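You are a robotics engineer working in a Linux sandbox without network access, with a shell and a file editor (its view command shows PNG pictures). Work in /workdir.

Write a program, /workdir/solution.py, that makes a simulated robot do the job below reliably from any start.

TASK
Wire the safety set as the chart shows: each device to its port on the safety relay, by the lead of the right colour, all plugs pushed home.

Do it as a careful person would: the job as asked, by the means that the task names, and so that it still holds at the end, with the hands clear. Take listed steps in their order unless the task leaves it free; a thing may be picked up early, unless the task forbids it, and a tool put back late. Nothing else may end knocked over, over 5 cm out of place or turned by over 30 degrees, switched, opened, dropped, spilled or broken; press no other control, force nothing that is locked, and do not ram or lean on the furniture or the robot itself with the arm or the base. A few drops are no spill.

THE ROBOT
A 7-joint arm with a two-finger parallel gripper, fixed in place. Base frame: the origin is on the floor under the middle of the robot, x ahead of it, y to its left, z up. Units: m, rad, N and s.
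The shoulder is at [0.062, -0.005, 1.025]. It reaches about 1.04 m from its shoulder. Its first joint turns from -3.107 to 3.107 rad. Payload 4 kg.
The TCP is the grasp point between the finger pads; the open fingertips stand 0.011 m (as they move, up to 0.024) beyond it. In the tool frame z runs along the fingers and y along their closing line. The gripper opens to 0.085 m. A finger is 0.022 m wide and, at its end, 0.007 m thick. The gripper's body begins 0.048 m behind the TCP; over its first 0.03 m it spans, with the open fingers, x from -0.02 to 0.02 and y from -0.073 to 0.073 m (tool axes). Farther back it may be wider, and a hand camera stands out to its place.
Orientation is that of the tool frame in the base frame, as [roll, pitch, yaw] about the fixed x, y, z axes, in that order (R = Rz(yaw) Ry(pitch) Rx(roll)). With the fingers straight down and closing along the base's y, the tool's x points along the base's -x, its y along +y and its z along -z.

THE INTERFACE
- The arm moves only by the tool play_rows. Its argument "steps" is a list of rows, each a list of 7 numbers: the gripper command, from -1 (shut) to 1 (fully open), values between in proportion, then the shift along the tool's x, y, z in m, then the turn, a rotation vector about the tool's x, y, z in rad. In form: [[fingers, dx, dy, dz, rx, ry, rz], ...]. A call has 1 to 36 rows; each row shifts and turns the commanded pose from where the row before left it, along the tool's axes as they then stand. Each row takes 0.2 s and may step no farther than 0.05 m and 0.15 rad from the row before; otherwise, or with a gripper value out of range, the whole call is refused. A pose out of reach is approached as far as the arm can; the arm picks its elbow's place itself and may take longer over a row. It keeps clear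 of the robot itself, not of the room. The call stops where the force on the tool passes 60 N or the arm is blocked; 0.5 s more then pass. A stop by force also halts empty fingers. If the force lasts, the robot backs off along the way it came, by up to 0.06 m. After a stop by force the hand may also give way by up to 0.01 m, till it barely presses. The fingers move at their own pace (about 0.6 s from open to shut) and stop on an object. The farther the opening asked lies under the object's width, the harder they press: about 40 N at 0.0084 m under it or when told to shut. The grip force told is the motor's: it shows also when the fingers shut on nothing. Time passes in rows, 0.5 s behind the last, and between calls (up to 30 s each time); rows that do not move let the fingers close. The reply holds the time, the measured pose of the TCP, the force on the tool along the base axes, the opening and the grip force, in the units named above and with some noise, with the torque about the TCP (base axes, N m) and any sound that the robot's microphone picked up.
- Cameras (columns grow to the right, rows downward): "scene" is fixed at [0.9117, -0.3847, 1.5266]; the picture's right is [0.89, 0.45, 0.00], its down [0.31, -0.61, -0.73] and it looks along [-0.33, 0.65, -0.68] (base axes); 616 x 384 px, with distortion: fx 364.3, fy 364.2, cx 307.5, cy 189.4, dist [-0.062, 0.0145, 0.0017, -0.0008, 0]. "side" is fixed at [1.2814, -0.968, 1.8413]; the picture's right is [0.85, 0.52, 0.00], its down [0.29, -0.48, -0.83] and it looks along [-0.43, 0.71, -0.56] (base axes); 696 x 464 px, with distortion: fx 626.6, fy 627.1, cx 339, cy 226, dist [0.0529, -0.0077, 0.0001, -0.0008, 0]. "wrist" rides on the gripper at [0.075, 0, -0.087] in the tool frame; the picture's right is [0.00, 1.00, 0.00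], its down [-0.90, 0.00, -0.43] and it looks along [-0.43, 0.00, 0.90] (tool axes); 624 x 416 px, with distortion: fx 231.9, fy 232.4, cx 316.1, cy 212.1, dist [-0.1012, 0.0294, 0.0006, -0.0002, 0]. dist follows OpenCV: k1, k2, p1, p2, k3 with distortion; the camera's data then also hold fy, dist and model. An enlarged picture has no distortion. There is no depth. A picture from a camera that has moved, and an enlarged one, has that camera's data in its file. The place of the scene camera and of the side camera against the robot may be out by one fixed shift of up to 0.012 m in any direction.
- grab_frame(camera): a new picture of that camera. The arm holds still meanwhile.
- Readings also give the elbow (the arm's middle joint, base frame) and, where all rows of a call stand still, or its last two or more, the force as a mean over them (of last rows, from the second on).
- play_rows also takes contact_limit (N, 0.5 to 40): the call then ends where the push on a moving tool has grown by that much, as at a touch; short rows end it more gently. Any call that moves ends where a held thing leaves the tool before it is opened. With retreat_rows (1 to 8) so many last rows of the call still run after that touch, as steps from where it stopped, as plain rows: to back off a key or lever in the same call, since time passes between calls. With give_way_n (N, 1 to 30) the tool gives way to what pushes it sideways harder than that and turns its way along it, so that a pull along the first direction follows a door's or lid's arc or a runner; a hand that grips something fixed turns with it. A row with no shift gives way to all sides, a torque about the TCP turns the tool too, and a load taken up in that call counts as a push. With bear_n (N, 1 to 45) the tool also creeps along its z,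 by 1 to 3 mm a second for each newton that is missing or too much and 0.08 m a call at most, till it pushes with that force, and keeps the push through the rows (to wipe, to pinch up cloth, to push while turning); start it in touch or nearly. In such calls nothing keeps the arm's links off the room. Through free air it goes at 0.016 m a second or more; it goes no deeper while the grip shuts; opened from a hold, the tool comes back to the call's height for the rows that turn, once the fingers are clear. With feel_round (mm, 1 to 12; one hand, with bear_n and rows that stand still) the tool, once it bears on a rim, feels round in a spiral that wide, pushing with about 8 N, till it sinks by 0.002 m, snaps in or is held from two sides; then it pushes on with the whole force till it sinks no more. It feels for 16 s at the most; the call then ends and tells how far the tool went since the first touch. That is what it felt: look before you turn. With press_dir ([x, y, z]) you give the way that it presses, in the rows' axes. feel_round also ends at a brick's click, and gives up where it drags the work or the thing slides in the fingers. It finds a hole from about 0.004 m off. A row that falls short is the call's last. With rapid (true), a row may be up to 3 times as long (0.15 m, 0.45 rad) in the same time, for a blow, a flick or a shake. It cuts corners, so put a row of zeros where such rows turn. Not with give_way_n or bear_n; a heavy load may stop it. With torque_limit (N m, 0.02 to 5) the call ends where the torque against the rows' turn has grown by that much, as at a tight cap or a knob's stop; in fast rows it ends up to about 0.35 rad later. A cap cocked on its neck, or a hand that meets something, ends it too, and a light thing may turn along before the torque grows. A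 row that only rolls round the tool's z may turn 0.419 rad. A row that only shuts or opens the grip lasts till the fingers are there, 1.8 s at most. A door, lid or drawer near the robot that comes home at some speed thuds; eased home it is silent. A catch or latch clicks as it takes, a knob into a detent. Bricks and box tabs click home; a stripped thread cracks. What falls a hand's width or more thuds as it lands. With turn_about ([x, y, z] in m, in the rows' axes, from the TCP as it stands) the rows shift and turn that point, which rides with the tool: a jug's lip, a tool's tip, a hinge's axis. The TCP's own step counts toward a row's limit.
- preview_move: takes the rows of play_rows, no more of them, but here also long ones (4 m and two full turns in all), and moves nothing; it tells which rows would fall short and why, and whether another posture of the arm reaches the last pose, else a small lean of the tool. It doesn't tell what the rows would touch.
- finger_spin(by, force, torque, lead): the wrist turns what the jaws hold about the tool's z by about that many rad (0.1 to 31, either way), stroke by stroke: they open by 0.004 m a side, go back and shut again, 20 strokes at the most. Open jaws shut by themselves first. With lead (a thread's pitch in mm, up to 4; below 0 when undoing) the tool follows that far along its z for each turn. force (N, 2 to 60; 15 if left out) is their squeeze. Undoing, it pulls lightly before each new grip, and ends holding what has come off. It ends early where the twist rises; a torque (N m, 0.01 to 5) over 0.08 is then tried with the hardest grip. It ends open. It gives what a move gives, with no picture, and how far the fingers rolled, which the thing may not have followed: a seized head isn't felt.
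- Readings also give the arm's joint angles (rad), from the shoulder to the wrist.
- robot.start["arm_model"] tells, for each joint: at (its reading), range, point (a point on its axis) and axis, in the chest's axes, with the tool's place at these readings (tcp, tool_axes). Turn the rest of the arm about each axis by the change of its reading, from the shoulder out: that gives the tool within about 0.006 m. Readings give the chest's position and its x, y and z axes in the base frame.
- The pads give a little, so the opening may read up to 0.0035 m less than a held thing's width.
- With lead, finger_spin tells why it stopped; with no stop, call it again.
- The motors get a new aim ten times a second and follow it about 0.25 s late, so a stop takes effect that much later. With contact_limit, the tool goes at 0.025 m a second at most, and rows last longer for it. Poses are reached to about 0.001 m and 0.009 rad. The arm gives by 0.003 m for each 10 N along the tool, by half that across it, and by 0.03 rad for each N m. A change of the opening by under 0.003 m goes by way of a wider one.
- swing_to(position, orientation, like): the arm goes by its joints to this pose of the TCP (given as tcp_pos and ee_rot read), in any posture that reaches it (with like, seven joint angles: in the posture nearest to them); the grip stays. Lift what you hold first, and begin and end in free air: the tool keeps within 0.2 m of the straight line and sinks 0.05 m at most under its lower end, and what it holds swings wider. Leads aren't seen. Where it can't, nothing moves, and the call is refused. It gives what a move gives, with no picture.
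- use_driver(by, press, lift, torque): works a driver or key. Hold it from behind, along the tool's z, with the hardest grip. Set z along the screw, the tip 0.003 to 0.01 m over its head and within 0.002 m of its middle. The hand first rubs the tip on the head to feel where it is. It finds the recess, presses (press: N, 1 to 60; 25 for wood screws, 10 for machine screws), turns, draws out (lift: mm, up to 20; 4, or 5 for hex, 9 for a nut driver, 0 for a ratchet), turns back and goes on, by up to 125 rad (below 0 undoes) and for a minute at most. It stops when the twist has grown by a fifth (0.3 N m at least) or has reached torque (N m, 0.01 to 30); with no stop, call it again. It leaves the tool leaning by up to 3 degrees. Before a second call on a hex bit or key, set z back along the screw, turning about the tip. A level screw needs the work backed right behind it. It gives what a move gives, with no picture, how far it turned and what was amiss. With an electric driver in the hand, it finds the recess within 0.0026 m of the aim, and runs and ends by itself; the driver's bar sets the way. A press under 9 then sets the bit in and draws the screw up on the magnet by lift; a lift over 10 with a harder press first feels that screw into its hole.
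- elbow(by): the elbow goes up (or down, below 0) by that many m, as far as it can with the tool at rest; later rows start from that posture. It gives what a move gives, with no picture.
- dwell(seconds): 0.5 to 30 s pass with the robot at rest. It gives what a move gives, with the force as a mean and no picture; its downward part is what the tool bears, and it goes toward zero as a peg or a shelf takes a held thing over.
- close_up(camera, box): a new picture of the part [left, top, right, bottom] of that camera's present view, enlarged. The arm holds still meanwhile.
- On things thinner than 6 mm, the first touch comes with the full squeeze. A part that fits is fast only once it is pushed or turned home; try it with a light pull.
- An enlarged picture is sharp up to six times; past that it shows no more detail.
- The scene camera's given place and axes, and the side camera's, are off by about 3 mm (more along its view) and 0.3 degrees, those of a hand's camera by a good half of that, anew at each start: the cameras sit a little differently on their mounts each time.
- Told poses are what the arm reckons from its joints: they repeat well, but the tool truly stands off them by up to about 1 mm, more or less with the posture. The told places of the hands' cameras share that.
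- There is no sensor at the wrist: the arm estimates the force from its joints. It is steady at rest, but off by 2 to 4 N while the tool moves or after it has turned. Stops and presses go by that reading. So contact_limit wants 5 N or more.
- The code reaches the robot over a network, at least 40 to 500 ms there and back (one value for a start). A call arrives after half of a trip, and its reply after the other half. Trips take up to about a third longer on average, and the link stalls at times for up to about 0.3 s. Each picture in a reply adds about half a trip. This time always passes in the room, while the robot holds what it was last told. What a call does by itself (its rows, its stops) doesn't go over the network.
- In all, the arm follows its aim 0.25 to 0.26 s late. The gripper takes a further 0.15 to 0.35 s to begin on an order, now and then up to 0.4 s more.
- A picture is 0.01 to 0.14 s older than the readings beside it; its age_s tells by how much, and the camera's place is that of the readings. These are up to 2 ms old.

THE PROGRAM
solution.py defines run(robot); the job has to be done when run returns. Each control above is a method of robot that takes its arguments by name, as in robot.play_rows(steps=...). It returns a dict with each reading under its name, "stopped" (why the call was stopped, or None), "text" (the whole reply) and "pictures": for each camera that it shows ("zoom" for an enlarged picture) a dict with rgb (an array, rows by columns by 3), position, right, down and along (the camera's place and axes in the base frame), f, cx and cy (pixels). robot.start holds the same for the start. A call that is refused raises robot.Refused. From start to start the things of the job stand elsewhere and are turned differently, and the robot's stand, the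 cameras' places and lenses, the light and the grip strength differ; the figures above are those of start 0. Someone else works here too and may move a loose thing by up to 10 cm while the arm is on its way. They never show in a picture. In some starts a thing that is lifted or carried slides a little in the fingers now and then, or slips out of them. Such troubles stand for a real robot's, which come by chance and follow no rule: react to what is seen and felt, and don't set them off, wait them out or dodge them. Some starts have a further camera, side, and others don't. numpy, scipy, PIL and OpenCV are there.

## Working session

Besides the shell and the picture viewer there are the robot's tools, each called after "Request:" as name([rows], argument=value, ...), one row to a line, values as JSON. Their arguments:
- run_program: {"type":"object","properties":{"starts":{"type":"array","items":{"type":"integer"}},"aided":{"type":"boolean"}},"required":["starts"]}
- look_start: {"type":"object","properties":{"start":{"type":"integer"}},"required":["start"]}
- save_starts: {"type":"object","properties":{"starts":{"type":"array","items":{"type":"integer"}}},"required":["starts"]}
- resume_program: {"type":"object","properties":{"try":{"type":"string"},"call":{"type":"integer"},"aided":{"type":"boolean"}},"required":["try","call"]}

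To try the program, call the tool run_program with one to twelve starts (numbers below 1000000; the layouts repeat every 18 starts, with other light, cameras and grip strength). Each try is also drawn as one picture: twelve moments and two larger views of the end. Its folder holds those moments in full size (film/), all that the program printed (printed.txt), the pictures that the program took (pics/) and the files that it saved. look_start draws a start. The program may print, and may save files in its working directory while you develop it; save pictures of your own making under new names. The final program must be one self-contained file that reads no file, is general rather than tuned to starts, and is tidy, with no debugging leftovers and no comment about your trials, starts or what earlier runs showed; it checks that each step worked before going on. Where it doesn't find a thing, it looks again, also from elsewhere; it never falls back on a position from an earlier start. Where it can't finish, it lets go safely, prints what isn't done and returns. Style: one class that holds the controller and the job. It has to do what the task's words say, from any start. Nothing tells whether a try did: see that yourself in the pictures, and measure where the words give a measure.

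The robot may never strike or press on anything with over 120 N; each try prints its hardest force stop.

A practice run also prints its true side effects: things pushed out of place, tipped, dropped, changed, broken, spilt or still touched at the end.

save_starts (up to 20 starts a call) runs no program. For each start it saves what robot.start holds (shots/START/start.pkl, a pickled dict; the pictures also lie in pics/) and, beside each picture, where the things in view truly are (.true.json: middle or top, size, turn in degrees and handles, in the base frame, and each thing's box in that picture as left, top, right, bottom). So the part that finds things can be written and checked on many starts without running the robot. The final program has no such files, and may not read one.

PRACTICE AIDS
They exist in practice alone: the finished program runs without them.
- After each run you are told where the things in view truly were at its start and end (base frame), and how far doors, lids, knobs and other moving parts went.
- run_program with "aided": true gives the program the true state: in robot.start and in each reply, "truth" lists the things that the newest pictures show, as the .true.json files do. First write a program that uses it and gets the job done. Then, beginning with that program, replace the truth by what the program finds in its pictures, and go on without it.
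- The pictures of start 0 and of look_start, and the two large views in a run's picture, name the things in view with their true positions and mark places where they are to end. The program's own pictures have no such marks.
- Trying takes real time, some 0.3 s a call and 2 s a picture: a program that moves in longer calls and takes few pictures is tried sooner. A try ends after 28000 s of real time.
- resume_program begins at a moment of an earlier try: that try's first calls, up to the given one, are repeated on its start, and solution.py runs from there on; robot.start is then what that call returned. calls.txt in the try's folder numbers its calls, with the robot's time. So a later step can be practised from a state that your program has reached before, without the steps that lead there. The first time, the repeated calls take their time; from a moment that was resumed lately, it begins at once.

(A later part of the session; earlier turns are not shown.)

```bash
cd /workdir; cat src/64_grip.py src/95_job.py
```

```text
    # ------------------------------------------------------------ keeping track of the leads

    def solids(self):
        """The corners of everything that stands on the bench."""
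        plugs = [(BOOT_END - NUT_END, 0, y - NUT_RADIUS, y + NUT_RADIUS, SOCKET_Z + NUT_RADIUS) for y in self.seated]
        return [box_corners(box) for box in (*RACK_BOXES, *plugs)] + ([] if self.chart is None else [chart_corners(self.chart)])

    def filled(self, colour):
        return [y for y in self.sockets[colour] if y in self.seated]

    def ends(self, colour):
        """A lead's sockets, the filled one first."""
        return sorted(self.sockets[colour], key=lambda y: y not in self.seated)

    def is_home(self, y):
        return self.seated.get(y, np.inf) < HOME_OUT

    def place(self, colour):
        """Where a lead was last seen or put."""
        return middle_of(self.maps[colour]) if colour in self.maps else np.array(SEARCH_SPOTS[0])

    def note(self, colour, corners):
        """Notes the area in which a lead should now be lying."""
        self.maps[colour] = blank_map()
        fill(self.maps[colour], np.clip(np.asarray(corners)[:, :2], BENCH[::2], np.subtract(BENCH[1::2], 0.001)))

    def nearness(self, colour):
        return nearness_map(self.maps[other] for other in self.maps if other != colour)

    def look_over(self, spot):
        """Surveys the leads from above a spot of the bench, or from as near to it as the arm reaches."""
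        yaw, foot = self.bearing(spot), np.array([*spot[:2], SAFE_Z])
        for back in np.arange(0.06, 0.6, 0.02):
            tilt = max(0.0, np.arctan2(back, 0.38) - 0.2)
            pose = self.pose(foot - (back - 0.075 * np.cos(tilt) - 0.087 * np.sin(tilt)) * heading(yaw), yaw, tilt)
            if self.distance(pose) < 0.5 or self.reaches(pose):
                break
        self.travel(pose)
        return self.survey(spot)

    def survey(self, spot):
        """Maps the leads from where the hand is; keeps and returns the maps of those sought at the spot or seen whole."""
        self.in_sight, self.speeds, kept = lead_maps(self.look(), self.solids()), {}, {}
        for colour, lead_map in self.in_sight.items():
            sought = colour not in self.maps or np.linalg.norm(self.place(colour) - spot) < 0.1
            if lead_map.sum() > 400 if sought else lead_map.sum() > 2500 and np.linalg.norm(middle_of(lead_map) - spot) < 0.3:
                self.maps[colour] = kept[colour] = lead_map
        return kept

    def watch(self, spot):
        """Surveys twice from above a spot, to tell which loose leads are sliding and how fast; returns those seen."""
        before, then = self.look_over(spot), self.reading["t"]
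        self.reading = self.robot.dwell(seconds=0.5)
        self.survey(spot)
        seen = [colour for colour in before if self.in_sight[colour].sum() > 400]
        for colour in seen:
            if not self.filled(colour):
                shift = shift_between(before[colour], self.in_sight[colour])
                if np.linalg.norm(shift) > 0.0025:
                    self.speeds[colour] = shift / (self.reading["t"] - then)
        self.log('watch', self.dumps, self.reading["t"], np.round(spot, 2), list(before), self.speeds or '')  # DEV
        return seen

    def sliding_lead(self):
        """Checks on the loose leads, first where the hand last took hold; returns one that is sliding away, if any."""
        unchecked = [colour for colour in self.sockets if not self.filled(colour)]
        while unchecked:
            unchecked.sort(key=lambda colour: np.linalg.norm(self.place(colour) - self.last_pick))
            seen = self.watch(self.place(unchecked[0]))
            unchecked = [colour for colour in unchecked[1:] if colour not in seen]
            if self.speeds:
                return max(self.speeds, key=lambda colour: self.distance(self.place(colour) + 30 * self.speeds[colour]))
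        return None

    def find_lead(self, colour):
        """Brings a lead into sight, from a new side after each setback; returns whether it was found."""
        aside = min(self.setbacks[colour], 2) * 0.04 * heading(2.4 * self.setbacks[colour])[:2]
        if colour in self.speeds or colour in self.watch(self.place(colour) + aside):
            return True
        self.maps.pop(colour, None)
        return any(colour in self.look_over(spot) for spot in SEARCH_SPOTS) and colour in self.watch(self.place(colour))

    # ------------------------------------------------------------ gripping a lead

    def grip_pose(self, grip):
        """The tool pose that takes the grip's part with the fingertips just above the bench."""
        part = grip.part
        pose = self.pose(part[:3], part[3], grip.tilt) + [0, 0, 0, 0, *grip.roll * heading(part[3] + np.pi / 2)[:2]]
        axes = tool_axes(*pose[3:])
        overhang = np.abs(axes[2, :2]) @ [PAD_HALF_WIDTH, grip.opening / 2 + FINGER_THICKNESS]
        pose[:3] -= max(HOLD_DEPTH, FINGERTIP + (0.95 * part[2] - grip.floor - overhang) / axes[2, 2]) * axes[:, 2]
        return pose

    def fits(self, grip, heights):
        """Whether the arm reaches the grip, with the hand clear of all that stands on the bench on its way down."""
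        pose = self.grip_pose(grip)
        if not self.reaches(pose) or abs(pose[3] - self.middle_yaw(pose)) > ROLL_RANGE:
            return False
        hand, way = hand_points(grip.opening), [*np.linspace(pose, self.leaned(pose + [0, 0, SAFE_Z - pose[2], 0, 0, 0]), 9)[:5]]
        if grip.tail > 0:
            way.append(pose - [*STROKE * heading(pose[3]), 0, 0, 0])
        return all(np.all(points[:, 2] > map_at(heights, points) - 0.002) for points in (at[:3] + hand @ tool_axes(*at[3:]).T for at in way))

    def best_grip(self, options, margins):
        """The cheapest of the (cost, grip) options that fits and hasn't failed twice; or None."""
        for margin in margins:
            heights = height_map(self.solids(), margin)
            for _, grip in sorted(options, key=lambda option: option[0]):
                if sum(np.linalg.norm(grip.part[:2] - bad) < 0.012 for bad in self.bad_grips) < 2 and self.fits(grip, heights):
                    return grip
        return None

    def find_grip(self, colour):
        """The best grip on a free plug of the lead or, failing that, on its cable; or None."""
        if not self.find_lead(colour):
            return None
        own = moved(self.in_sight[colour], REACH_TIME * self.speeds.get(colour, 0))
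        others = clutter_map(moved(self.in_sight[other], REACH_TIME * self.speeds.get(other, 0)) for other in HUES if other != colour)
        plugs = find_plugs(own)
        if self.filled(colour):
            y = self.filled(colour)[0]
            holds = [hold for hold in cable_holds(tethered_trail(own, y), own, others, PLUG_OPENING) if not leads_to_socket(hold[1], y)]
            return self.best_grip([*plug_grips(plugs, own, others), *shallow_grips(plugs), *reeling_grips(holds, middle_of(own))], [0.004])
        sliding = colour in self.speeds
        holds = list(cable_holds(loose_trail(own, plugs), own, others, CATCHING_OPENING if sliding else PLUG_OPENING))
        options = [(cost + 0.6, grip) for cost, grip in reeling_grips(holds, middle_of(own))] + [*plug_grips(plugs * (not sliding), own, others)]
        landings = {curl: self.best_landing(colour, curl)[0] for curl in {round(grip.curl, 1) for _, grip in options}}
        options = [(cost + landings[round(grip.curl, 1)], grip) for cost, grip in options]
        options += [(cost + 4, grip) for cost, grip in carrying_grips(holds, middle_of(own))]
        return self.best_grip([(cost + 0.2 * self.distance(grip.part), grip) for cost, grip in options], [0.018] * sliding + [0.007])

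    def sight_part(self, colour, grip):
        """Where the grip's part will be when the fingers shut, by a look from close by; or None."""
        part, slide = grip.part, GRIP_TIME * self.speeds.get(colour, np.zeros(2))
        view = self.look_closely(part[:3] - [*slide, 0] + (0.06 if grip.tail else 0.045) * np.array([heading(angle) for angle in range(6)]))
        found = (find_cable if grip.tail else find_plugs)(moved(lead_maps(view, self.solids())[colour], slide))
        seen = min(found, key=lambda seen: np.linalg.norm(seen[:2] - part[:2]), default=None)
        if seen is None or np.linalg.norm(seen[:2] - part[:2]) > (0.025 if grip.tail else 0.012):
            self.log('  not there', self.dumps, seen)  # DEV
            return None
        if grip.tail:
            return np.array([*seen[:3], part[3] + np.clip(wrap(2 * (seen[3] - part[3])) / 2, -0.05, 0.05), 0.0])
        seen, fit = fit_plug(view, colour, seen, np.array([0.005, 0.005, 0.005, 0.1, 0.1]))
        self.log('  fit', self.dumps, seen, round(fit, 2))  # DEV
        if fit < 0.5 or abs(wrap(seen[3] - part[3])) > 0.4:
            return None
        return np.array([*(seen[:2] - 0.0005 * heading(seen[3])[:2]), max(seen[2] - 0.001, PLUG_Z), *seen[3:]])

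    def pick(self, colour, grip):
        """Takes a planned grip; returns whether the fingers hold the lead."""
        self.log('pick', self.reading["t"], colour, grip.part[:4], *np.round(grip[1:], 3))  # DEV
        self.opening, self.last_pick = grip.opening, grip.part[:2]
        self.bad_grips.append(grip.part[:2])
        seen = self.sight_part(colour, grip) if self.travel(self.grip_pose(grip) + [0, 0, 0.04, 0, 0, 0]) else None
        if seen is None:
            return False
        pose = self.grip_pose(grip._replace(part=seen))
        self.hold = Hold(np.linalg.norm(pose[:3] - seen[:3]), grip.tilt, grip.tail, grip.lie)
        if self.go(pose + [0, 0, 0.018, 0, 0, 0]) and self.go(pose, step=0.005, contact_limit=10):
            self.set_fingers(0.0)
            if grip.tail > 0 and self.reel_in(colour, grip.opening) or (self.holds_any() if self.hold.tail else self.holds_plug()):
                return True
        self.log('  missed', self.reading["finger_gap"])  # DEV
        self.set_fingers(grip.opening)
        self.slide([0, 0, 0.05])
        return False

    def sight_held(self, colour):
        """The pose of the plug in the fingers (None if it isn't made out), and the picture that shows it."""
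        (position, axes), (depth, tilt, _, _) = self.tool(), self.hold
        guess = np.array([*position + depth * axes[:, 2], self.present_pose()[3], np.arcsin(-axes[2, 0]) - tilt])
        ahead = np.array([*heading(guess[3]), 0, 0])
        view = self.look_closely([(guess + shift * ahead)[:3] for shift in (-0.035, 0.062)])
        plug, fit = None, 0.6
        for shift in (0.0, 0.004, -0.004, 0.008, -0.008, 0.012, 0.016, 0.020, -0.012, -0.017):
            found = fit_plug(view, colour, guess + shift * ahead, np.array([0.006, 0.006, 0.0006, 0.03, 0.015]), held=True)
            plug, fit = max((plug, fit), found, key=lambda option: option[1])
            if fit > 0.9:
                break
        self.log('  held', self.dumps, None if plug is None else np.round(np.r_[(plug - guess)[:3] @ turn_z(guess[3]), (plug - guess)[3:]] * 1000, 1), round(fit, 2), 'socket')  # DEV
        return plug, view

    def stroke(self, opening, length):
        """Draws the held lead back by a length, and takes hold again where the fingers were."""
        axes = self.tool()[1]
        ahead, up = length * heading(self.present_pose()[3]) @ axes, 0.002 * UP @ axes
        rows = [(0.0, (up - ahead) / 2)] * 2 + [(opening, 0 * up), (opening, ahead - up), (opening, 0 * up)] + [(0.0, 0 * up)] * 3
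        self.send([[gap, *shift, 0, 0, 0] for gap, shift in rows])
        self.log('  stroke', self.reading["finger_gap"])  # DEV

    def reel_in(self, colour, opening):
        """Draws the held lead through the fingers, stroke by stroke; returns whether they got to the plug's middle."""
        for left in range(int(1.5 * self.hold.tail / STROKE) + 3, -1, -1):
            length, position = STROKE, self.tool()[0]
            if not self.holds_any() or self.reading["stopped"]:
                break
            if self.reading["finger_gap"] > PLUG_GAPS[0]:
                self.hold = Hold((position[2] - PLUG_Z) / np.cos(self.hold.tilt), self.hold.tilt)
                plug = self.sight_held(colour)[0]
                position = position + self.hold.depth * self.tool()[1][:, 2]
                length = STROKE / 2 if plug is None else (plug[:3] - position) @ heading(plug[3])
                if -0.004 < length < (0.007 if left else 0.010):
                    return True
            if left:
                self.stroke(opening, length)
        return False

    def regrip(self, colour):
        """Sets the held plug down and takes it anew, upright, without letting it out from between the fingers."""
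        floor = self.present_pose() * [1, 1, 0, 1, 0, 0] + [0, 0, FINGERTIP + 0.0005, 0, 0, 0]
        self.log('  regrip')  # DEV
        self.go(floor, step=0.005, contact_limit=8)
        self.set_fingers(PLUG_OPENING)
        if not self.go(floor, step=0.005, contact_limit=8):
            return False
        self.set_fingers(0.0)
        self.hold = Hold()
        return self.reel_in(colour, PLUG_OPENING)

    def holds_plug(self):
        return not self.hold.tail and PLUG_GAPS[0] < self.reading["finger_gap"] < PLUG_GAPS[1]

    def holds_any(self):
        return self.opening == 0.0 and EMPTY_GAP < self.reading["finger_gap"] < PLUG_GAPS[1]


    def run(self):
        try:
            self.find_rack()
            self.calibrate()
            self.sockets = self.find_wiring()
            self.wire_up()
        except (RuntimeError, self.robot.Refused) as error:
            print("Stopped:", error)
        except BaseException as error:  # DEV
            import traceback; self.log(traceback.format_exc()[-900:])  # DEV
            return print("dev stop", repr(error)[:80], self.unfinished())  # DEV
        self.set_fingers(PLUG_OPENING)
        self.slide([0, 0, max(0.0, SAFE_Z - self.tool()[0][2])])
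        self.truth()  # DEV
        self.log('END', self.reading["t"], self.unfinished(), dict(self.setbacks))  # DEV
        if not self.sockets:
            print("Nothing is wired.")
        elif self.unfinished():
            print("Not wired:", ", ".join(self.unfinished()))
        else:
            print("All leads are wired and pushed home.")


def run(robot):
    Wiring(robot).run()
```

```bash
cd /workdir; cat src/66_wire.py src/90_dev.py
```

```text
    # ------------------------------------------------------------ laying a lead out

    def lift_clear(self):
        """Lifts the held lead straight up till it hangs free, and carries it round the rack's end to the front."""
        here = self.present_pose()
        x, y = here[:2] - max(0.0, self.distance(here) - 0.78) * heading(self.bearing(here))[:2]
        way = [here + [0, 0, max(0.0, SAFE_Z - here[2]), 0, 0, 0], np.array([max(x, -0.14), y, HANG_Z, *here[3:]])]
        if x > -0.05:
            y = y if x < -0.02 else max(y, 0.33) if y > 0 else min(y, -0.40)
            way += [np.array([x, y, HANG_Z, *here[3:]]), np.array([LANDING_X, y, HANG_Z, *here[3:]])]
        return self.go(*way, gently=True) and self.holds_any()

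    def lay_out(self, finish, yaw, end=None):
        """Lets the hanging lead's end down and draws it towards yaw up to the finish, so that it trails and lies still.

        The fingers then go on to the pose end, or down to the bench.
        """
        self.set_elbow()
        drop = LEAD_DROP - abs(self.hold.tail)
        foot = self.pose([*finish[:2], 0.0], yaw + np.pi - self.hold.lie, self.hold.tilt)
        way = [foot + [*drop * (along - 1) * heading(yaw)[:2], drop * height, 0, 0, 0] for along, height in LAYING_PATH]
        above = np.array([*way[0][:2], HANG_Z, *way[0][3:]])
        return (self.go(np.array([min(above[0], LANDING_X), *above[1:]]), above, way[0], step=0.045, gently=True, still=3)
                and self.go(*way[1:], foot + [0, 0, 0.05, 0, 0, 0] if end is None else end, step=0.025, gently=True))

    def let_go(self, colour):
        """Opens the fingers, on the bench if they hold something, and rises."""
        here = self.present_pose()
        if self.holds_any():
            self.slide([0, 0, min(0.0, 0.03 - here[2])], step=0.005, contact_limit=8)
        elif here[2] > 0.03:
            self.log('  lost', self.reading["t"], here[:3])  # DEV
            self.note(colour, [here])
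        self.set_fingers(PLUG_OPENING)
        self.slide([0, 0, 0.05], step=0.02)

    def park(self, colour):
        """Lays the held lead out where there is room for it, if it can with its end towards the rack, which stops it sliding."""
        if not self.lift_clear():
            return False
        self.hold = self.hold._replace(tilt=0.0)
        nearness, crowded, heights = self.nearness(colour), height_map(self.solids(), 0.025), height_map(self.solids(), 0.015)
        length, options = LEAD_DROP - abs(self.hold.tail), []
        for x, y, yaw in product(np.arange(-0.17, -0.07, 0.015), np.arange(-0.52, 0.47, 0.03), np.linspace(-0.5, 0.5, 17) * np.pi):
            strip = around([x, y], yaw, np.linspace(-0.01, length, 20), [-0.03, 0.0, 0.03])
            if np.all((strip > np.add(BENCH[::2], 0.04)) & (strip < np.subtract(BENCH[1::2], 0.04))) and not map_at(crowded, strip).any():
                near, end = map_at(nearness, strip), [x, y] + length * heading(yaw)[:2]
                courses = yaw + np.linspace(-0.5, 0.5, 7)
                meets = end[1] - end[0] * np.tan(courses)
                walled = np.mean((end[0] < 0) & (np.cos(courses) > 0.3) & (DEVICE_Y[-1] - 0.01 < meets) & (meets < DEVICE_Y[0] + 0.01))
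                cost = near.max() + near.mean() + near.reshape(3, -1)[:, -6:].max() - 2 * walled + self.distance(end) - 3 * x
                cost += max(0.0, abs(wrap(yaw - self.middle_yaw([*end, FINGERTIP]))) - 1.7)
                options.append((cost, np.array([x, y, PLUG_Z, yaw - self.hold.lie, 0.0]), yaw, strip))
        for cost, part, yaw, strip in sorted(options, key=lambda option: option[0]):
            if self.fits(Grip(part, PLUG_OPENING), heights):
                self.log('park', self.reading["t"], colour, part[:2], round(yaw, 2), round(cost, 2))  # DEV
                self.note(colour, strip)
                return self.lay_out(part, yaw + np.pi)
        return False

    def lay_aside(self, colour):
        """Brings the held plug of a lead whose other end is in over a bare spot of the bench."""
        first, second = self.ends(colour)
        nearness, (x, y, _, *turn) = self.nearness(colour), self.present_pose()
        spots = [self.pose([BOOT_END - NUT_END, first, LOW_Z] + (length - self.hold.tail) * heading(yaw), yaw)
                 for length, yaw in product((0.28, 0.25, 0.22), np.sign(second - first) * np.linspace(1.7, 2.2, 8))]
        spot = min(spots, key=lambda spot: map_at(nearness, spot) + 3 * abs(spot[0] - LANDING_X) + 2 * (not self.reaches(spot)))
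        self.log('  aside', spot[:2])  # DEV
        return self.go(np.array([min(x, -0.05), y, LOW_Z, *turn]), spot, spot - [0, 0, 0.045, 0, 0, 0], step=0.015)

    def best_landing(self, colour, curl):
        """The way to start on a lead that leaves its free plug the most room: (cost, x, socket's y, side).

        Laid out to the side that it curls to, the lead rolls its free plug up to the rack; else off the bench's edge.
        """
        nearness, options = self.nearness(colour), []
        for first, second in (self.sockets[colour], self.sockets[colour][::-1]):
            side = np.sign(second - first)
            for x in LANDING_X + np.arange(-0.04, 0.011, 0.01):
                near = map_at(nearness, [[x, first + side * (LAID_LENGTH + beyond)] for beyond in np.arange(-0.03, 0.17, 0.01)])
                cost = 0.7 * near[:7].max() + 0.3 * near.max() + 3 * abs(x - LANDING_X) + 0.45 * self.landings[first]
                options.append((cost + max(0.0, -curl * side), x, first, side))
        return min(options)

    # ------------------------------------------------------------ plugging in

    def plug_pose(self, place):
        """The tool pose that holds the plug at a place, level and pointing at the rack."""
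        depth, tilt, _, _ = self.hold
        return self.pose(place - depth * heading(0.0, tilt - np.pi / 2), 0.0, tilt)

    def aim(self, colour, y, dither):
        """Lines the held plug up with the socket at y; returns the hand's x for the plug to be home, or None."""
        self.go(self.plug_pose([-PIN_END - 0.016, y, SOCKET_Z]), step=0.015)
        plug, view = self.sight_held(colour) if self.holds_plug() else (None, None)
        if plug is None:
            return None
        socket, pixel = np.array([0.0, y, SOCKET_Z]), find_socket(view, y, 0.004)
        if pixel is not None:
            socket = (socket + on_plane(view, pixel, socket, heading(0))) / 2
        position, axes = self.tool()
        level = Rotation.from_euler("zy", [-plug[3], plug[4]]).as_matrix()
        home, axes = socket + [-NUT_END, 0, dither] + level @ (position - plug[:3]), level @ axes
        hand = home + hand_points(2 * PLUG_RADIUS) @ axes.T
        if abs(plug[4]) > 0.3 or np.any(hand[:, 2] < map_at(height_map(self.solids(), 0.002), hand)):
            return None
        return home[0] if all(self.play([(home - [PIN_END - NUT_END + 0.004, 0, 0], axes)]) for _ in range(2)) else None

    def push(self, home):
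        """Pushes the held plug on towards the hand's x of home; returns whether it clicked in.

        A plug that sticks on the way is let settle in its socket and pushed once more.
        """
        for again in (True, False):
            sprung = self.slide([home + 0.006 - self.tool()[0][0], 0, 0], step=0.002, contact_limit=22)
            clicked, short = self.hears("snap"), home - self.tool()[0][0]
            self.log('  push', 'c', 'y', 'short', round(short * 1000, 1), clicked)  # DEV
            if clicked or not again or not -0.003 < short < LODGED_OUT:
                return clicked or -0.003 < short < 0.0005
            self.slide([-sprung * (short + 0.006), 0, 0], step=0.004)
            self.set_fingers(SOCKET_OPENING)
            self.set_fingers(0.0)

    def plug_in(self, colour, y):
        """Pushes the held plug home in the socket at y and lets go of it; returns False if it is still to be let go."""
        self.set_elbow()
        for dither in (0.0, 0.001, -0.001):
            home = self.aim(colour, y, dither)
            if home is None:
                return False
            if self.push(home):
                self.set_fingers(SOCKET_OPENING)
                self.slide([0, 0, LOW_Z - self.tool()[0][2]], step=0.01)
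                self.inspect(self.look_closely([[-0.06, y, SOCKET_Z], [0.015, y, SOCKET_Z]]), colour, y)
                return True
            self.slide([home - 0.025 - self.tool()[0][0], 0, 0], step=0.004)
        return False

    def inspect(self, view, colour, y):
        """Notes how far the plug of that colour stands out of the socket at y, after a second look if it isn't home."""
        out = plug_standout(view, colour, y)
        if out > HOME_OUT:
            self.log('  doubt', self.dumps, colour, y, round(out * 1000, 1))  # DEV
            out = min(out, plug_standout(self.look_at_face(y - 0.03 * np.sign(y)), colour, y))
        self.log('  standout', self.dumps, colour, y, round(out * 1000, 1))  # DEV
        self.seated.pop(y, None)
        if np.isfinite(out):
            self.seated[y] = out

    def pull_out(self, colour, y):
        """Takes hold of the plug in the socket at y and draws it out."""
        pose = self.pose([-NUT_END - self.seated[y], y, SOCKET_Z + HOLD_DEPTH], 0.0)
        self.opening, self.hold = SOCKET_OPENING, Hold()
        self.log('pull out', self.reading["t"], y)  # DEV
        if self.travel(pose + [0, 0, 0.03, 0, 0, 0]) and self.go(pose, step=0.005, contact_limit=10):
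            self.set_fingers(0.0)
            if self.holds_plug() and self.slide([-0.025, 0, 0], step=0.004):
                del self.seated[y]
                self.popped = False
                return True
        self.set_fingers(SOCKET_OPENING)
        self.slide([0, 0, max(0.0, LOW_Z - self.tool()[0][2])], step=0.01)
        self.inspect(self.look_at_face(y), colour, y)
        return False

    # ------------------------------------------------------------ the job

    def connect_first(self, colour):
        """Lays the held lead out along the rack and plugs its held end in; returns whether that worked."""
        _, x, y, side = self.best_landing(colour, self.curls[colour])
        if not self.lift_clear():
            return False
        self.log('first', self.reading["t"], colour, round(x, 2), y, side, round(_, 2))  # DEV
        self.landings[y] += 1
        self.note(colour, [[-0.04, y], [x, y], [x, y + side * LAID_LENGTH]])
        return self.lay_out([x, y], -side * np.pi / 2, self.plug_pose([-0.06, y, 0.078])) and self.plug_in(colour, y)

    def connect_second(self, colour):
        """Plugs in the held end of a lead whose other end is in; returns whether that worked."""
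        first, second = self.ends(colour)
        self.log('second', self.reading["t"], colour, second)  # DEV
        x, y, _, *turn = self.present_pose()
        way = [np.array([at, y, LOW_Z, *turn]) for at in (x, min(x, -0.06))]
        self.note(colour, [[x, y] for x in (0.0, -ARCH_DEPTH) for y in (first, second)])
        return self.go(*way, self.plug_pose([-0.06, second, 0.078]), step=0.015) and self.plug_in(colour, second)

    def connect(self, colour):
        """Plugs the held lead in, taking it anew on the bench where the hold on it is not fit for that."""
        plug_in, lay_down = (self.connect_second, self.lay_aside) if self.filled(colour) else (self.connect_first, self.park)
        for tries_left in (2, 1, 0):
            if self.holds_plug() and plug_in(colour):
                return
            if not (self.holds_any() and lay_down(colour) and tries_left and self.holds_plug() and self.regrip(colour)):
                break
        self.let_go(colour)

    def advance(self, colour):
        """Takes hold of a lead and tries to bring one more of its plugs home."""
        filled = self.filled(colour)
        loose = [y for y in filled if not self.is_home(y)]
        grip = None if loose or filled and len(self.bad_grips) > 2 else self.find_grip(colour)
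        self.log('grip', self.reading["t"], colour, bool(grip))  # DEV
        if self.pick(colour, grip) if grip else filled and self.pull_out(colour, (loose + filled)[0]):
            if self.holds_plug() or not filled:
                self.bad_grips.clear()
            if grip and not filled:
                self.curls[colour] = grip.curl
            self.connect(colour)
        self.speeds = {}

    def urge(self, colour):
        """How much there is to be said for going on with a lead now."""
        turns = -5 * (self.setbacks[colour] // 3)
        if self.filled(colour):
            return turns + 2
        # A lead that lies before the rack or against it, or has no room to spare beyond the others' sockets, comes early.
        (port, device), nearness = self.sockets[colour], nearness_map([self.maps.get(colour, blank_map())])
        early = max(abs(self.place(colour)[1]) < 0.18, 0.9 * np.any(nearness * rack_map() > 0.7))
        early -= 10 * (abs(port + np.sign(device - port) * LAID_LENGTH) - 0.25)
        # Lifting a lead may set one that it touches sliding, and that had better be the nearer of the two.
        stirs = any(nearness[self.maps[other] > 0].max() > 0.5 and self.distance(self.place(other)) > self.distance(self.place(colour))
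                    for other in self.sockets if other in self.maps and not self.filled(other))
        return turns + early - 0.3 * stirs - self.best_landing(colour, 0)[0]

    def plugs_home(self, colour):
        return sum(map(self.is_home, self.sockets[colour]))

    def unfinished(self):
        return [colour for colour in self.sockets if self.plugs_home(colour) < 2]

    def inspect_all(self):
        for middle in (0.177, 0.0, -0.21):
            self.travel(self.pose([-0.03, middle, 0.2], 0.0))
            self.opening = FULL_OPENING
            view = self.look_at_face(middle)
            for colour, sockets in self.sockets.items():
                for y in sockets:
                    if abs(y - middle) < 0.08:
                        self.inspect(view, colour, y)

    def wire_up(self):
        """Works on the leads till a last look shows every plug home."""
        self.opening, self.maps = PLUG_OPENING, {}
        for spot in SEARCH_SPOTS[:3]:
            self.look_over(spot)
        for _ in range(MOST_STEPS):
            self.truth()  # DEV
            colour = self.sliding_lead() or max(self.unfinished(), key=self.urge)
            self.log('STEP', self.reading["t"], colour, {c: round(self.urge(c), 2) for c in self.unfinished()} if 0 else '')  # DEV
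            before = self.plugs_home(colour)
            self.advance(colour)
            self.setbacks[colour] += self.plugs_home(colour) <= before
            if self.popped or not self.unfinished():
                self.popped = False
                self.inspect_all()
                if not self.unfinished():
                    return

    dumps = 0
    def dump(self, view, tag=''):
        import pickle
        self.dumps += 1
        v = dict(view, rgb=np.clip(view['rgb'] * 240, 0, 255).astype(np.uint8), origin=self.origin, frame=self.axes, shoulder=self.shoulder(), t=self.reading['t'], seated=dict(self.seated), chart=self.chart)
        v['rgb'] = cv2.imencode('.png', v['rgb'])[1]
        pickle.dump(v, open(f'v{self.dumps:03d}.pkl', 'wb'))

    def trace(self, aim=None):
        import pickle
        L = self.reading
        if L['t'] > DEV_LIMIT: raise KeyboardInterrupt('dev limit')
        p, R = self.tool()
        extra = [l[:170] for l in L['text'].split('\n') if l.split(':')[0] not in ('t', 'truth', 'tcp_pos', 'ee_rot', 'force', 'ft_torque', 'finger_gap', 'grip_force', 'joint angles', 'elbow', 'chest position', 'chest axes', "joints allow a turn about the tool's z of", 'mean force')]
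        self.log('  .', self.dumps, L['t'], np.round(p, 4), 'err', None if aim is None else np.round(1000 * (p - aim), 1), 'ang', np.round(self.present_pose()[3:], 3), 'F', np.round(np.array(L['force']) @ self.axes, 1), 'gap', L['finger_gap'], 'J', np.round(L['joint angles'], 1), *extra)
        with open('states.pkl', 'ab') as f:
            pickle.dump((L['t'], {k: (tuple(v) if k == 'hold' else v) for k, v in self.__dict__.items() if k not in ('robot', 'start', 'lens', 'reading', 'face_views', 'in_sight', 'maps')}), f)
        if not hasattr(self, 'saved'):
            self.saved = True
            pickle.dump(dict(self.start), open('start.pkl', 'wb'))

    def log(self, *a):
        np.set_printoptions(precision=4, suppress=True, linewidth=250)
        with open('log.txt', 'a') as f: print(*a, file=f)

    def truth(self):
        if not self.start.get('truth'): return
        reply = self.robot.grab_frame(camera='scene')
        self.view(reply['pictures']['scene'], 'scene')
        T = reply.get('truth') or []
        T = T['things'] if isinstance(T, dict) else T
        self.log('T', self.dumps, self.reading['t'], *[t['name'][0] + '%.2f,%.2f' % tuple(((np.array(t['centre']) - self.origin) @ self.axes)[:2]) for t in T if t['name'].endswith(' plug')])
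```

```bash
cd /workdir; cat src/40_leads.py src/62_find.py
```

```text
# ---------------------------------------------------------------- maps of the bench, a cell to the millimetre

def cells(points):
    return (np.asarray(points)[..., :2] - BENCH[::2]) * 1000


def blank_map():
    return np.zeros(np.round(cells(BENCH[1::2])).astype(int), np.uint8)


def bench_points(height):
    return grid([*BENCH[::2], height], [0.001, 0, 0], [0, 0.001, 0], *blank_map().shape)


def map_at(bench_map, points):
    """The map's values at points; those off the bench get the value at its edge."""
    index = np.clip(np.round(cells(points)).astype(int), 0, np.subtract(bench_map.shape, 1))
    return bench_map[index[..., 0], index[..., 1]]


def fill(bench_map, points, value=1):
    """Marks the area that the points span."""
    cv2.fillConvexPoly(bench_map, cv2.convexHull(np.round(cells(points)[:, ::-1]).astype(np.int32)), value)


def around(place, yaw, along, across):
    """The points (x, y) at every pair of distances along and across a direction from a place."""
    along, across = (values.ravel() for values in np.meshgrid(along, across))
    cos, sin = np.cos(yaw)[..., None], np.sin(yaw)[..., None]
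    return np.asarray(place)[..., None, :2] + np.stack([along * cos - across * sin, along * sin + across * cos], -1)


def lead_maps(view, solids):
    """Where on the bench the view shows each colour, leaving out what the solids cover."""
    picture = cv2.GaussianBlur(sample(view, bench_points(0.006)), (0, 0), 0.8)
    hidden, eye = blank_map(), view["eye"]
    for corners in solids:
        fill(hidden, eye + (corners - eye) * ((eye[2] - 0.006) / np.maximum(eye[2] - corners[:, 2:], 0.02)))
    hidden = cv2.dilate(hidden, disc(5))
    hidden[[*range(6), *range(-6, 0)]] = hidden[:, [*range(6), *range(-6, 0)]] = 1
    maps = {}
    for colour in HUES:
        strength = tint(picture, colour)
        shown = colour_mask(picture, colour, 0.16) & (strength > 0.42 * cv2.dilate(strength, disc(4))) & (1 - hidden)
        _, labels, stats, _ = cv2.connectedComponentsWithStats(shown)
        maps[colour] = ((stats[labels, cv2.CC_STAT_AREA] > 60) & (labels > 0)).astype(np.uint8)
    return maps


# ---------------------------------------------------------------- plugs and cables

def find_plugs(lead_map):
    """Poses (x, y, z, yaw, pitch) of the plugs in a map: a thick body with a boot behind and bare metal ahead."""
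    zones = ((1.0, np.linspace(-0.0115, 0.0115, 7), np.linspace(-0.006, 0.006, 5)),
             (0.5, np.linspace(-0.028, -0.016, 5), [-0.001, 0.001]),
             (-1.0, [0.0175, 0.0195, 0.022], np.linspace(-0.006, 0.006, 5)),
             (-0.3, [-0.022, -0.019], [-0.009, 0.009]),
             (-0.5, np.linspace(-0.012, 0.012, 5), [-0.011, -0.010, 0.010, 0.011]))
    soft = cv2.GaussianBlur(lead_map.astype(np.float32), (0, 0), 1.0)
    labels, count = ndimage.label(cv2.distanceTransform(lead_map, cv2.DIST_L2, 5) > 5.2)
    found = []
    for middle in ndimage.center_of_mass(labels > 0, labels, range(1, count + 1)):
        x, y, yaw = *(np.divide(middle, 1000) + BENCH[::2]), 0.0
        for shift, turns in ((0.002, np.arange(-np.pi, np.pi, 0.2)), (0.0005, np.linspace(-0.15, 0.15, 11))):
            tries = np.stack(np.meshgrid(x + shift * np.arange(-3, 4), y + shift * np.arange(-3, 4), yaw + turns), -1).reshape(-1, 3)
            scores = sum(weight * map_at(soft, around(tries, tries[:, 2], along, across)).mean(1) for weight, along, across in zones)
            x, y, yaw = tries[np.argmax(scores)]
        found.append((scores.max(), np.array([x, y, PLUG_Z, yaw, 0.0])))
    plugs = []
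    for score, plug in sorted(found, key=lambda option: -option[0]):
        apart = [np.abs((plug - better)[:3] @ turn_z(better[3])) for better in plugs]
        if score > 0.95 and all(along > 0.032 or across > 0.011 for along, across, _ in apart):
            plugs.append(plug)
    return plugs[:2]


def find_cable(lead_map):
    """Poses (x, y, z, yaw, pitch) along the single, fairly straight stretches of cable in a map."""
    depth = cv2.distanceTransform(lead_map, cv2.DIST_L2, 5)
    marked = np.argwhere(lead_map)
    stretches = []
    for cell in np.argwhere((depth >= cv2.dilate(depth, disc(1))) & (depth > 1.3) & (depth < 4.5)):
        if all(np.linalg.norm(cells(stretch) - cell) > 7 for stretch in stretches):
            near = marked[np.linalg.norm(marked - cell, axis=1) < 14]
            spreads, directions = np.linalg.eigh(np.cov(near.T))
            if spreads[0] < 7 and spreads[1] > 45:
                stretches.append(np.array([*(near.mean(0) / 1000 + BENCH[::2]), CABLE_RADIUS, np.arctan2(*directions[::-1, 1]), 0.0]))
    return stretches


def follow_cable(lead_map, place, yaw):
    """The trail of a cable from the boot of a plug that faces yaw, as steps."""
    soft = cv2.GaussianBlur(lead_map.astype(np.float32), (0, 0), 2.0)
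    turns, trail, first_yaw = np.linspace(-0.7, 0.7, 15), [], yaw
    for length in np.arange(-BOOT_END, LEAD_LENGTH + BOOT_END, 0.005):
        trail.append(Step(length, place, yaw, abs(yaw - first_yaw)))
        scores = map_at(soft, around(place, yaw + turns, [-0.005, -0.008, -0.012], [0.0])).mean(1) - 0.15 * np.abs(turns)
        if scores.max() < 0.12:
            break
        yaw += turns[scores.argmax()]
        place = place - 0.005 * heading(yaw)[:2]
    return trail


def to_other_plug(trail):
    return [Step(LEAD_LENGTH - length, place, yaw + np.pi, abs(yaw - trail[-1].yaw)) for length, place, yaw, _ in trail]


def loose_trail(lead_map, plugs):
    """The trails of a loose lead's halves to their plugs, followed from those that are seen."""
    trails = [follow_cable(lead_map, plug[:2] + BOOT_END * heading(plug[3])[:2], plug[3]) for plug in plugs]
    return [step for trail in trails for step in trail + to_other_plug(trail) if step.length <= LEAD_LENGTH / 2]


def tethered_trail(lead_map, y):
    """The trail of a lead to its free plug, followed from the socket at y; empty if it runs over the bench's edge."""
    points = np.argwhere(lead_map) / 1000 + BENCH[::2]
    trail = follow_cable(lead_map, points[np.linalg.norm(points - [BOOT_END - NUT_END, y], axis=1).argmin()], 0.0)
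    return to_other_plug(trail) if trail[-1].place[0] > BENCH[0] + 0.018 else []


def plug_edges(pose, eye):
    """Lines on a plug that show as edges from the eye: seven round its coloured part, then two across the metal."""
    axis = heading(*pose[3:])
    sight = eye - pose[:3]
    near = sight - (sight @ axis) * axis
    near /= np.linalg.norm(near)
    rim = 135 if (sight + BODY_END * axis) @ axis < 0 else 45
    tip = 0 if (sight - PIN_END * axis) @ axis < 0 else 180
    body, nut, pin = PLUG_RADIUS, NUT_RADIUS - 0.0001, PIN_RADIUS
    right = [((0.011, body, 87), (-0.011, body, 87)), ((-BODY_END, body, 90), (-BODY_END, body, rim)),
             ((-0.018, BOOT_RADII[0], 88), (-0.023, BOOT_RADII[1], 88))]
    ends = (right + [np.multiply(line[::-1], [1, 1, -1]) for line in right]
            + [((at, radius, turn - 55), (at, radius, turn + 55)) for at, radius, turn in ((BODY_END, body, 0), (NUT_END, nut, 0), (PIN_END, pin, tip))])
    along, radius, angle = np.array([np.linspace(*line, 9) for line in ends]).transpose(2, 0, 1)[..., None]
    return pose[:3] + along * axis + radius * (np.cos(np.radians(angle)) * near + np.sin(np.radians(angle)) * np.cross(axis, near))


def fit_plug(view, colour, guess, spread, held=False):
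    """The plug pose near the guess whose edges match the picture, and the share of them that do."""
    scale = view["f"] / ((guess[:3] - view["eye"]) @ view["axes"][2])
    coloured, bright = (cv2.GaussianBlur(image, (0, 0), max(0.7, 0.00015 * scale)) for image in (tint(view["rgb"], colour), view["rgb"].max(2)))
    pose = np.array(guess, float)
    for reach in (0.004, 0.0025, 0.0015, 0.0008):
        # Fingers hide the sides of a held plug; its faint tip is only sought once the rest is placed.
        lines = [1, 2, 4, 5, 6, 7] + [0, 3] * (not held) + [8] * (reach < 0.002)
        pixels = project(view, plug_edges(pose, view["eye"])[lines])
        normals = np.gradient(pixels, axis=1)[..., ::-1] * [1, -1]
        normals /= np.linalg.norm(normals, axis=-1, keepdims=True)
        offsets = np.linspace(-reach, reach, 81)
        places = (pixels[..., None, :] + normals[..., None, :] * offsets[:, None] * scale).astype(np.float32)
        slopes = [np.gradient(cv2.remap(coloured if line < 7 else bright, at, None, cv2.INTER_LINEAR, borderMode=cv2.BORDER_REPLICATE), axis=1)
                  for line, at in zip(lines, np.nan_to_num(places))]
        strength = np.array([-slope if line < 7 else np.abs(slope) for line, slope in zip(lines, slopes)])
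        strength = ndimage.gaussian_filter1d(strength, 1.0, axis=1) * np.exp(-0.5 * (offsets / reach) ** 2)
        found = pixels + normals * offsets[strength.argmax(2)][..., None] * scale
        clear = strength.max(2) / (offsets[1] - offsets[0]) > 15

        def misses(p):
            gaps = np.sum((project(view, plug_edges(p, view["eye"])[lines]) - found) * normals, -1)
            return np.nan_to_num(gaps / scale / 0.0003) * clear

        pose = least_squares(lambda p: np.append(np.arcsinh(misses(p)), 2 * np.arcsinh((p - guess) / spread / 2)), pose, x_scale=spread).x
    global DBG; DBG = found, clear, misses(pose)  # DEV
    return pose, np.mean(clear & (np.abs(misses(pose)) < 1.5))


def plug_standout(view, colour, y):
    """How far the plug of that colour stands out of the socket at y, by its body's front edge; infinite if it isn't there."""
    outs, lag = np.arange(-0.002, 0.030, 0.00025), 3
    edge = plug_edges(np.array([-NUT_END, y, SOCKET_Z, 0.0, 0.0]), view["eye"])[6]
    profiles = sample(view, edge[:, None] - outs[:, None] * heading(0.0), cv2.GaussianBlur(tint(view["rgb"], colour), (0, 0), 1.0))
    level = np.percentile(profiles[:, outs > 0.012], 60)
    rises = np.sort(profiles[:, 2 * lag:] - profiles[:, :-2 * lag], axis=0)[-4]
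    edges = outs[lag:-lag][(rises > 0.15 * level) & (rises >= ndimage.maximum_filter1d(rises, 9))]
    return edges[0] if level > 0.08 and len(edges) and edges[0] < 0.011 else np.inf


# ---------------------------------------------------------------- room for the hand

def height_map(solids, margin):
    """How high things stand on each cell of the bench, with a margin round them; the bench's rim counts as a wall."""
    heights = blank_map().astype(np.float32)
    for corners in sorted(solids, key=lambda corners: corners[:, 2].max()):
        fill(heights, corners, corners[:, 2].max() + margin)
    heights[-1] = heights[:, -1] = 1.0
    return cv2.dilate(heights, disc(1000 * margin))


def rack_map():
    """Where the rack stands on the bench."""
    footprint = blank_map()
    for box in RACK_BOXES:
        fill(footprint, box_corners(box))
    return footprint


def hand_points(opening):
    """Points all through the hand, in the tool frame."""
    parts = []
    for x0, x1, half, widens, z0, z1 in HAND_BOXES:
        half += widens * opening / 2
        spans = [np.linspace(low, high, int((high - low) / 0.012) + 2) for low, high in ((x0, x1), (-half, half), (z0, z1))]
        parts.append(np.stack(np.meshgrid(*spans), -1).reshape(-1, 3))
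    return np.concatenate(parts)


def clutter_map(lead_maps):
    """Where anything of the leads lies, the bare metal of their plugs included."""
    clutter = blank_map()
    for lead_map in lead_maps:
        clutter |= lead_map
        for plug in find_plugs(lead_map):
            fill(clutter, around(plug, plug[3], [0, NUT_END], [-NUT_RADIUS, NUT_RADIUS]))
            fill(clutter, around(plug, plug[3], [0, PIN_END], [-PIN_RADIUS, PIN_RADIUS]))
    return clutter


def bare_width(own, others, part):
    """How wide the bench is bare across a plug or a stretch of cable, where the fingers would stand."""
    across = np.arange(0.0, 0.04, 0.001)
    along = np.linspace(-1, 1, 14) * (PAD_HALF_WIDTH + 0.002)
    own, others = (sum(map_at(clutter, around(part, part[3], along, side * across)).reshape(len(across), -1).sum(1) for side in (-1, 1))
                   for clutter in (own, others))
    return 2 * np.append(across[others + own * (across > part[2] + 0.005) > 1], across[-1])[0]


def middle_of(lead_map):
    return np.argwhere(lead_map).mean(0) / 1000 + BENCH[::2]


def moved(lead_map, shift):
    return ndimage.shift(lead_map, 1000 * shift, order=0) if np.any(shift) else lead_map


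def shift_between(before, after):
    """The small shift (x, y) that best lays one map over another."""
    overlap = cv2.matchTemplate(np.pad(after, 35), before, cv2.TM_CCORR)
    return (np.array(np.unravel_index(overlap.argmax(), overlap.shape)) - 35) / 1000


def nearness_map(lead_maps):
    """For each cell of the bench, 1 on any of the leads, falling to 0 at 5 cm from them."""
    bare = 1 - np.maximum.reduce([blank_map(), *lead_maps])
    return np.clip(1 - cv2.distanceTransform(bare, cv2.DIST_L2, 5) / 50, 0, 1)


# ---------------------------------------------------------------- grips and their costs

def curl_at(part, middle):
    """To which side of a part its lead curls back by itself, from -1 (right) to 1 (left), by where the lead's middle is."""
    return np.clip((middle - part[:2]) @ heading(part[3] + np.pi / 2)[:2] / 0.025, -1, 1)


def plug_grips(plugs, own, others):
    """Grips on the plugs, with their costs: best upright and roomy."""
    for plug in plugs:
        width, curl = bare_width(own, others, plug), curl_at(plug, middle_of(own))
        opening = min(PLUG_OPENING, width - 2 * FINGER_THICKNESS - 0.002)
        for tilt, roll in product(PLUG_TILTS, (0.0, 0.12, -0.12)):
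            if opening > LEAST_PLUG_OPENING and tilt + abs(roll) < 0.45:
                yield 0.8 * tilt + 1.5 * abs(roll) - 5 * min(width, 0.06), Grip(plug, opening, tilt, roll, curl=curl)


def shallow_grips(plugs):
    """Grips on plugs that lie among cables, with the fingertips passing over those."""
    for plug, tilt in product(plugs, PLUG_TILTS[:2]):
        yield 0.6 + tilt, Grip(plug, SOCKET_OPENING + 0.002, tilt, floor=2 * CABLE_RADIUS + 0.0005)


def cable_holds(trail, own, others, widest):
    """Ways to set the fingers on a lead's cable: (cost, part, opening, the trail's step there or None)."""
    for stretch in find_cable(own):
        width = bare_width(own, others, stretch)
        steps = sorted((step for step in trail if np.linalg.norm(step.place - stretch[:2]) < 0.005), key=lambda step: step.length)
        clear = steps and steps[-1].length < steps[0].length + 0.04
        openings = {min(most, width - 2 * FINGER_THICKNESS - 0.004) for most in (widest, CABLE_OPENING)}
        for opening, turn, skew in product(openings, (0.0, np.pi), (0.0, 0.35, -0.35)):
            if opening > 0.014 + 0.01 * abs(skew):
                cost = abs(skew) + 10 * (widest - opening) - 5 * min(width, 0.06)
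                yield cost, stretch + [0, 0, 0, turn + skew, 0], opening, steps[0] if clear else None


def leads_to_socket(part, y):
    """Whether a stretch of cable heads for the plug in the socket at y from close by."""
    along, across, _ = ([BOOT_END - NUT_END, y, 0.0] - part[:3]) @ turn_z(part[3])
    return 0 < along < 0.12 and abs(across) < 0.03


def reeling_grips(holds, middle):
    """Grips on the cable from which to reel a plug in, with their costs: best just behind it, with no bend between."""
    for (cost, part, opening, step), tilt in product(holds, PLUG_TILTS):
        if step and 0.04 < step.length < LONGEST_TAIL and np.cos(step.yaw - part[3]) > 0 and opening > LEAST_PLUG_OPENING:
            cost += 0.25 + 0.8 * tilt + 2 * abs(step.length - 0.06) + max(0.0, step.bend - 0.5)
            yield cost, Grip(part, opening, tilt, tail=step.length, curl=curl_at(part, middle))


def carrying_grips(holds, middle):
    """Grips on the cable by which to carry the lead elsewhere, with their costs: best at its middle."""
    for (cost, part, opening, step), tilt in product(holds, CABLE_TILTS):
        length = step.length if step else LEAD_LENGTH / 2
        lie = np.arctan2(*(middle - part[:2])[::-1]) - part[3]
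        cost += 0.6 * abs(tilt) + 6 * abs(length - LEAD_LENGTH / 2) + 0.3 * (step is None) * (1 - abs(np.sin(lie)))
        yield cost, Grip(part, opening, tilt, tail=-length, lie=lie)
    # ------------------------------------------------------------ finding the rack

    def find_rack(self):
        """Puts the working frame on the rack."""
        top = USUAL_BENCH_HEIGHT + RACK_TOP
        shoulder = self.shoulder()
        seen = [relay_outline(self.view(p, name), top) for name, p in self.start["pictures"].items()]
        bearings = [self.bearing(outline[0]) for outline in seen if outline] + [0.0, 0.8, -0.8]
        position, axes = self.tool()
        self.play([(position + max(0.0, top + 0.28 - position[2]) * UP, axes)])
        self.flip_wrist(bearings[0])
        for bearing in bearings:
            self.go(self.pose(shoulder * [1, 1, 0] + 0.40 * heading(bearing) + (top + 0.28) * UP, bearing))
            outline = relay_outline(self.look(), top)
            if outline and self.frame_from_relay(outline) and self.frame_from_sockets([(0.0, 0.0, 0.42)], False):
                return
            self.slide([0, 0, top + 0.28 - self.origin[2] - self.tool()[0][2]])
            self.shift_frame(-self.origin @ self.axes, -np.arctan2(self.axes[1, 0], self.axes[0, 0]))
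        raise RuntimeError("the safety relay was not found")

    def frame_from_relay(self, outline):
        """Looks down on the relay, whose known length tells its height."""
        middle, _, along = outline
        facing = along + np.pi / 2 if abs(wrap(along + np.pi / 2 - self.bearing(middle))) < np.pi / 2 else along - np.pi / 2
        self.go(self.pose(middle + 0.02 * heading(facing) + 0.26 * UP, facing))
        view = self.look()
        outline = relay_outline(view, middle[2])
        if not outline:
            return False
        middle, length, along = outline
        middle = view["eye"] + (middle - view["eye"]) * RELAY_LENGTH / length
        facing += wrap(2 * (along + np.pi / 2 - facing)) / 2
        self.shift_frame(middle - RELAY_DEPTH / 2 * heading(facing) - RACK_TOP * UP, facing)
        return True

    def frame_from_sockets(self, outlooks, height_known):
        """Refines the frame on the sockets as seen from each (y, yaw, tilt), and keeps the pictures."""
        views = [(y, self.look_at_face(y, yaw, tilt)) for y, yaw, tilt in outlooks]
        sightings = [(view, at, find_socket(view, at, 0.014)) for y, view in views for at in PORT_Y + DEVICE_Y if abs(at - y) < 0.1]
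        sightings = [sighting for sighting in sightings if sighting[2] is not None]
        if len(sightings) < 2 * len(outlooks) + 1:
            return False
        shift, turn, mount_shift, misses = fit_rack(sightings, height_known)
        self.log('rack', len(sightings), np.round(shift * 1000, 1), round(turn, 4), 'mount', np.round(mount_shift * 1000, 1), np.round(misses * 1000, 1))  # DEV
        if np.median(misses) > 0.0015:
            return False
        self.shift_frame(shift, turn)
        self.mount_error += mount_shift
        self.face_views = {y: dict(view, eye=(view["eye"] + view["tool_axes"] @ mount_shift - shift) @ turn_z(turn), axes=view["axes"] @ turn_z(turn))
                           for (y, view), (_, _, tilt) in zip(views, outlooks) if tilt}
        return True

    def look_at_face(self, y, yaw=0.0, tilt=0.42):
        """A picture of the sockets round y."""
        self.go(self.pose([-0.03, y, 0.14] if tilt else [-0.05, y, 0.11], yaw, tilt), still=2)
        return self.look_closely([[0, y + dy, SOCKET_Z + dz] for dy in (-0.115, 0.115) for dz in (-0.03, 0.03)])

    def feel_bench(self):
        """Touches a bare spot of the bench, and puts the frame at its height."""
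        self.look_over([-0.12, 0.0])
        nearness = nearness_map(self.in_sight.values())
        spots = [self.pose([x, y, FINGERTIP], 0.0) for x in np.arange(-0.06, -0.2, -0.02) for y in np.arange(-0.14, 0.15, 0.02)]
        spot = min(filter(self.reaches, spots), key=lambda spot: max(map_at(nearness, spot), 0.2))
        self.opening = 0.0
        self.travel(spot + [0, 0, 0.014, 0, 0, 0])
        if self.slide([0, 0, -0.028], step=0.0015, contact_limit=6):
            raise RuntimeError("the bench was not felt")
        self.log('touch', self.tool()[0][2] - FINGERTIP)  # DEV
        self.shift_frame((self.tool()[0][2] - FINGERTIP) * UP)
        self.slide([0, 0, 0.11 - FINGERTIP])

    def calibrate(self):
        """Settles the frame and the hand camera's place by touch and by views from several sides."""
        self.feel_bench()
        self.opening = FULL_OPENING
        outlooks = ((0.0, 0.0, 0.0), (0.03, -1.1, 0.0), (0.16, 0.0, 0.42), (0.0, 0.0, 0.42), (-0.20, 0.0, 0.42), (-0.03, 1.1, 0.0))
        if not any(self.frame_from_sockets(outlooks, True) for _ in range(2)):
            raise RuntimeError("the sockets were not found")

    def find_wiring(self):
        """Reads the chart: for each colour, the y of its port and of its device."""
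        for y, z in ((0.0, 0.36), (-0.15, 0.38), (0.15, 0.38)):
            self.travel(self.pose([0.05, y, z], 0.0, 0.65))
            pose, fit = find_chart(self.look())
            if fit > 0.5:
                view = self.look_closely(on_chart(pose, np.array([-0.22, 0.2] * 2), np.repeat([0.0, 0.24], 2)))
                self.chart = find_chart(view, pose)[0]
                wires = read_chart(view, self.chart, self.face_views)
                self.log('chart', pose, fit, self.chart, wires)  # DEV
                if wires:
                    return {colour: (port, device) for colour, port, device in wires}
        raise RuntimeError("the chart could not be read")
```

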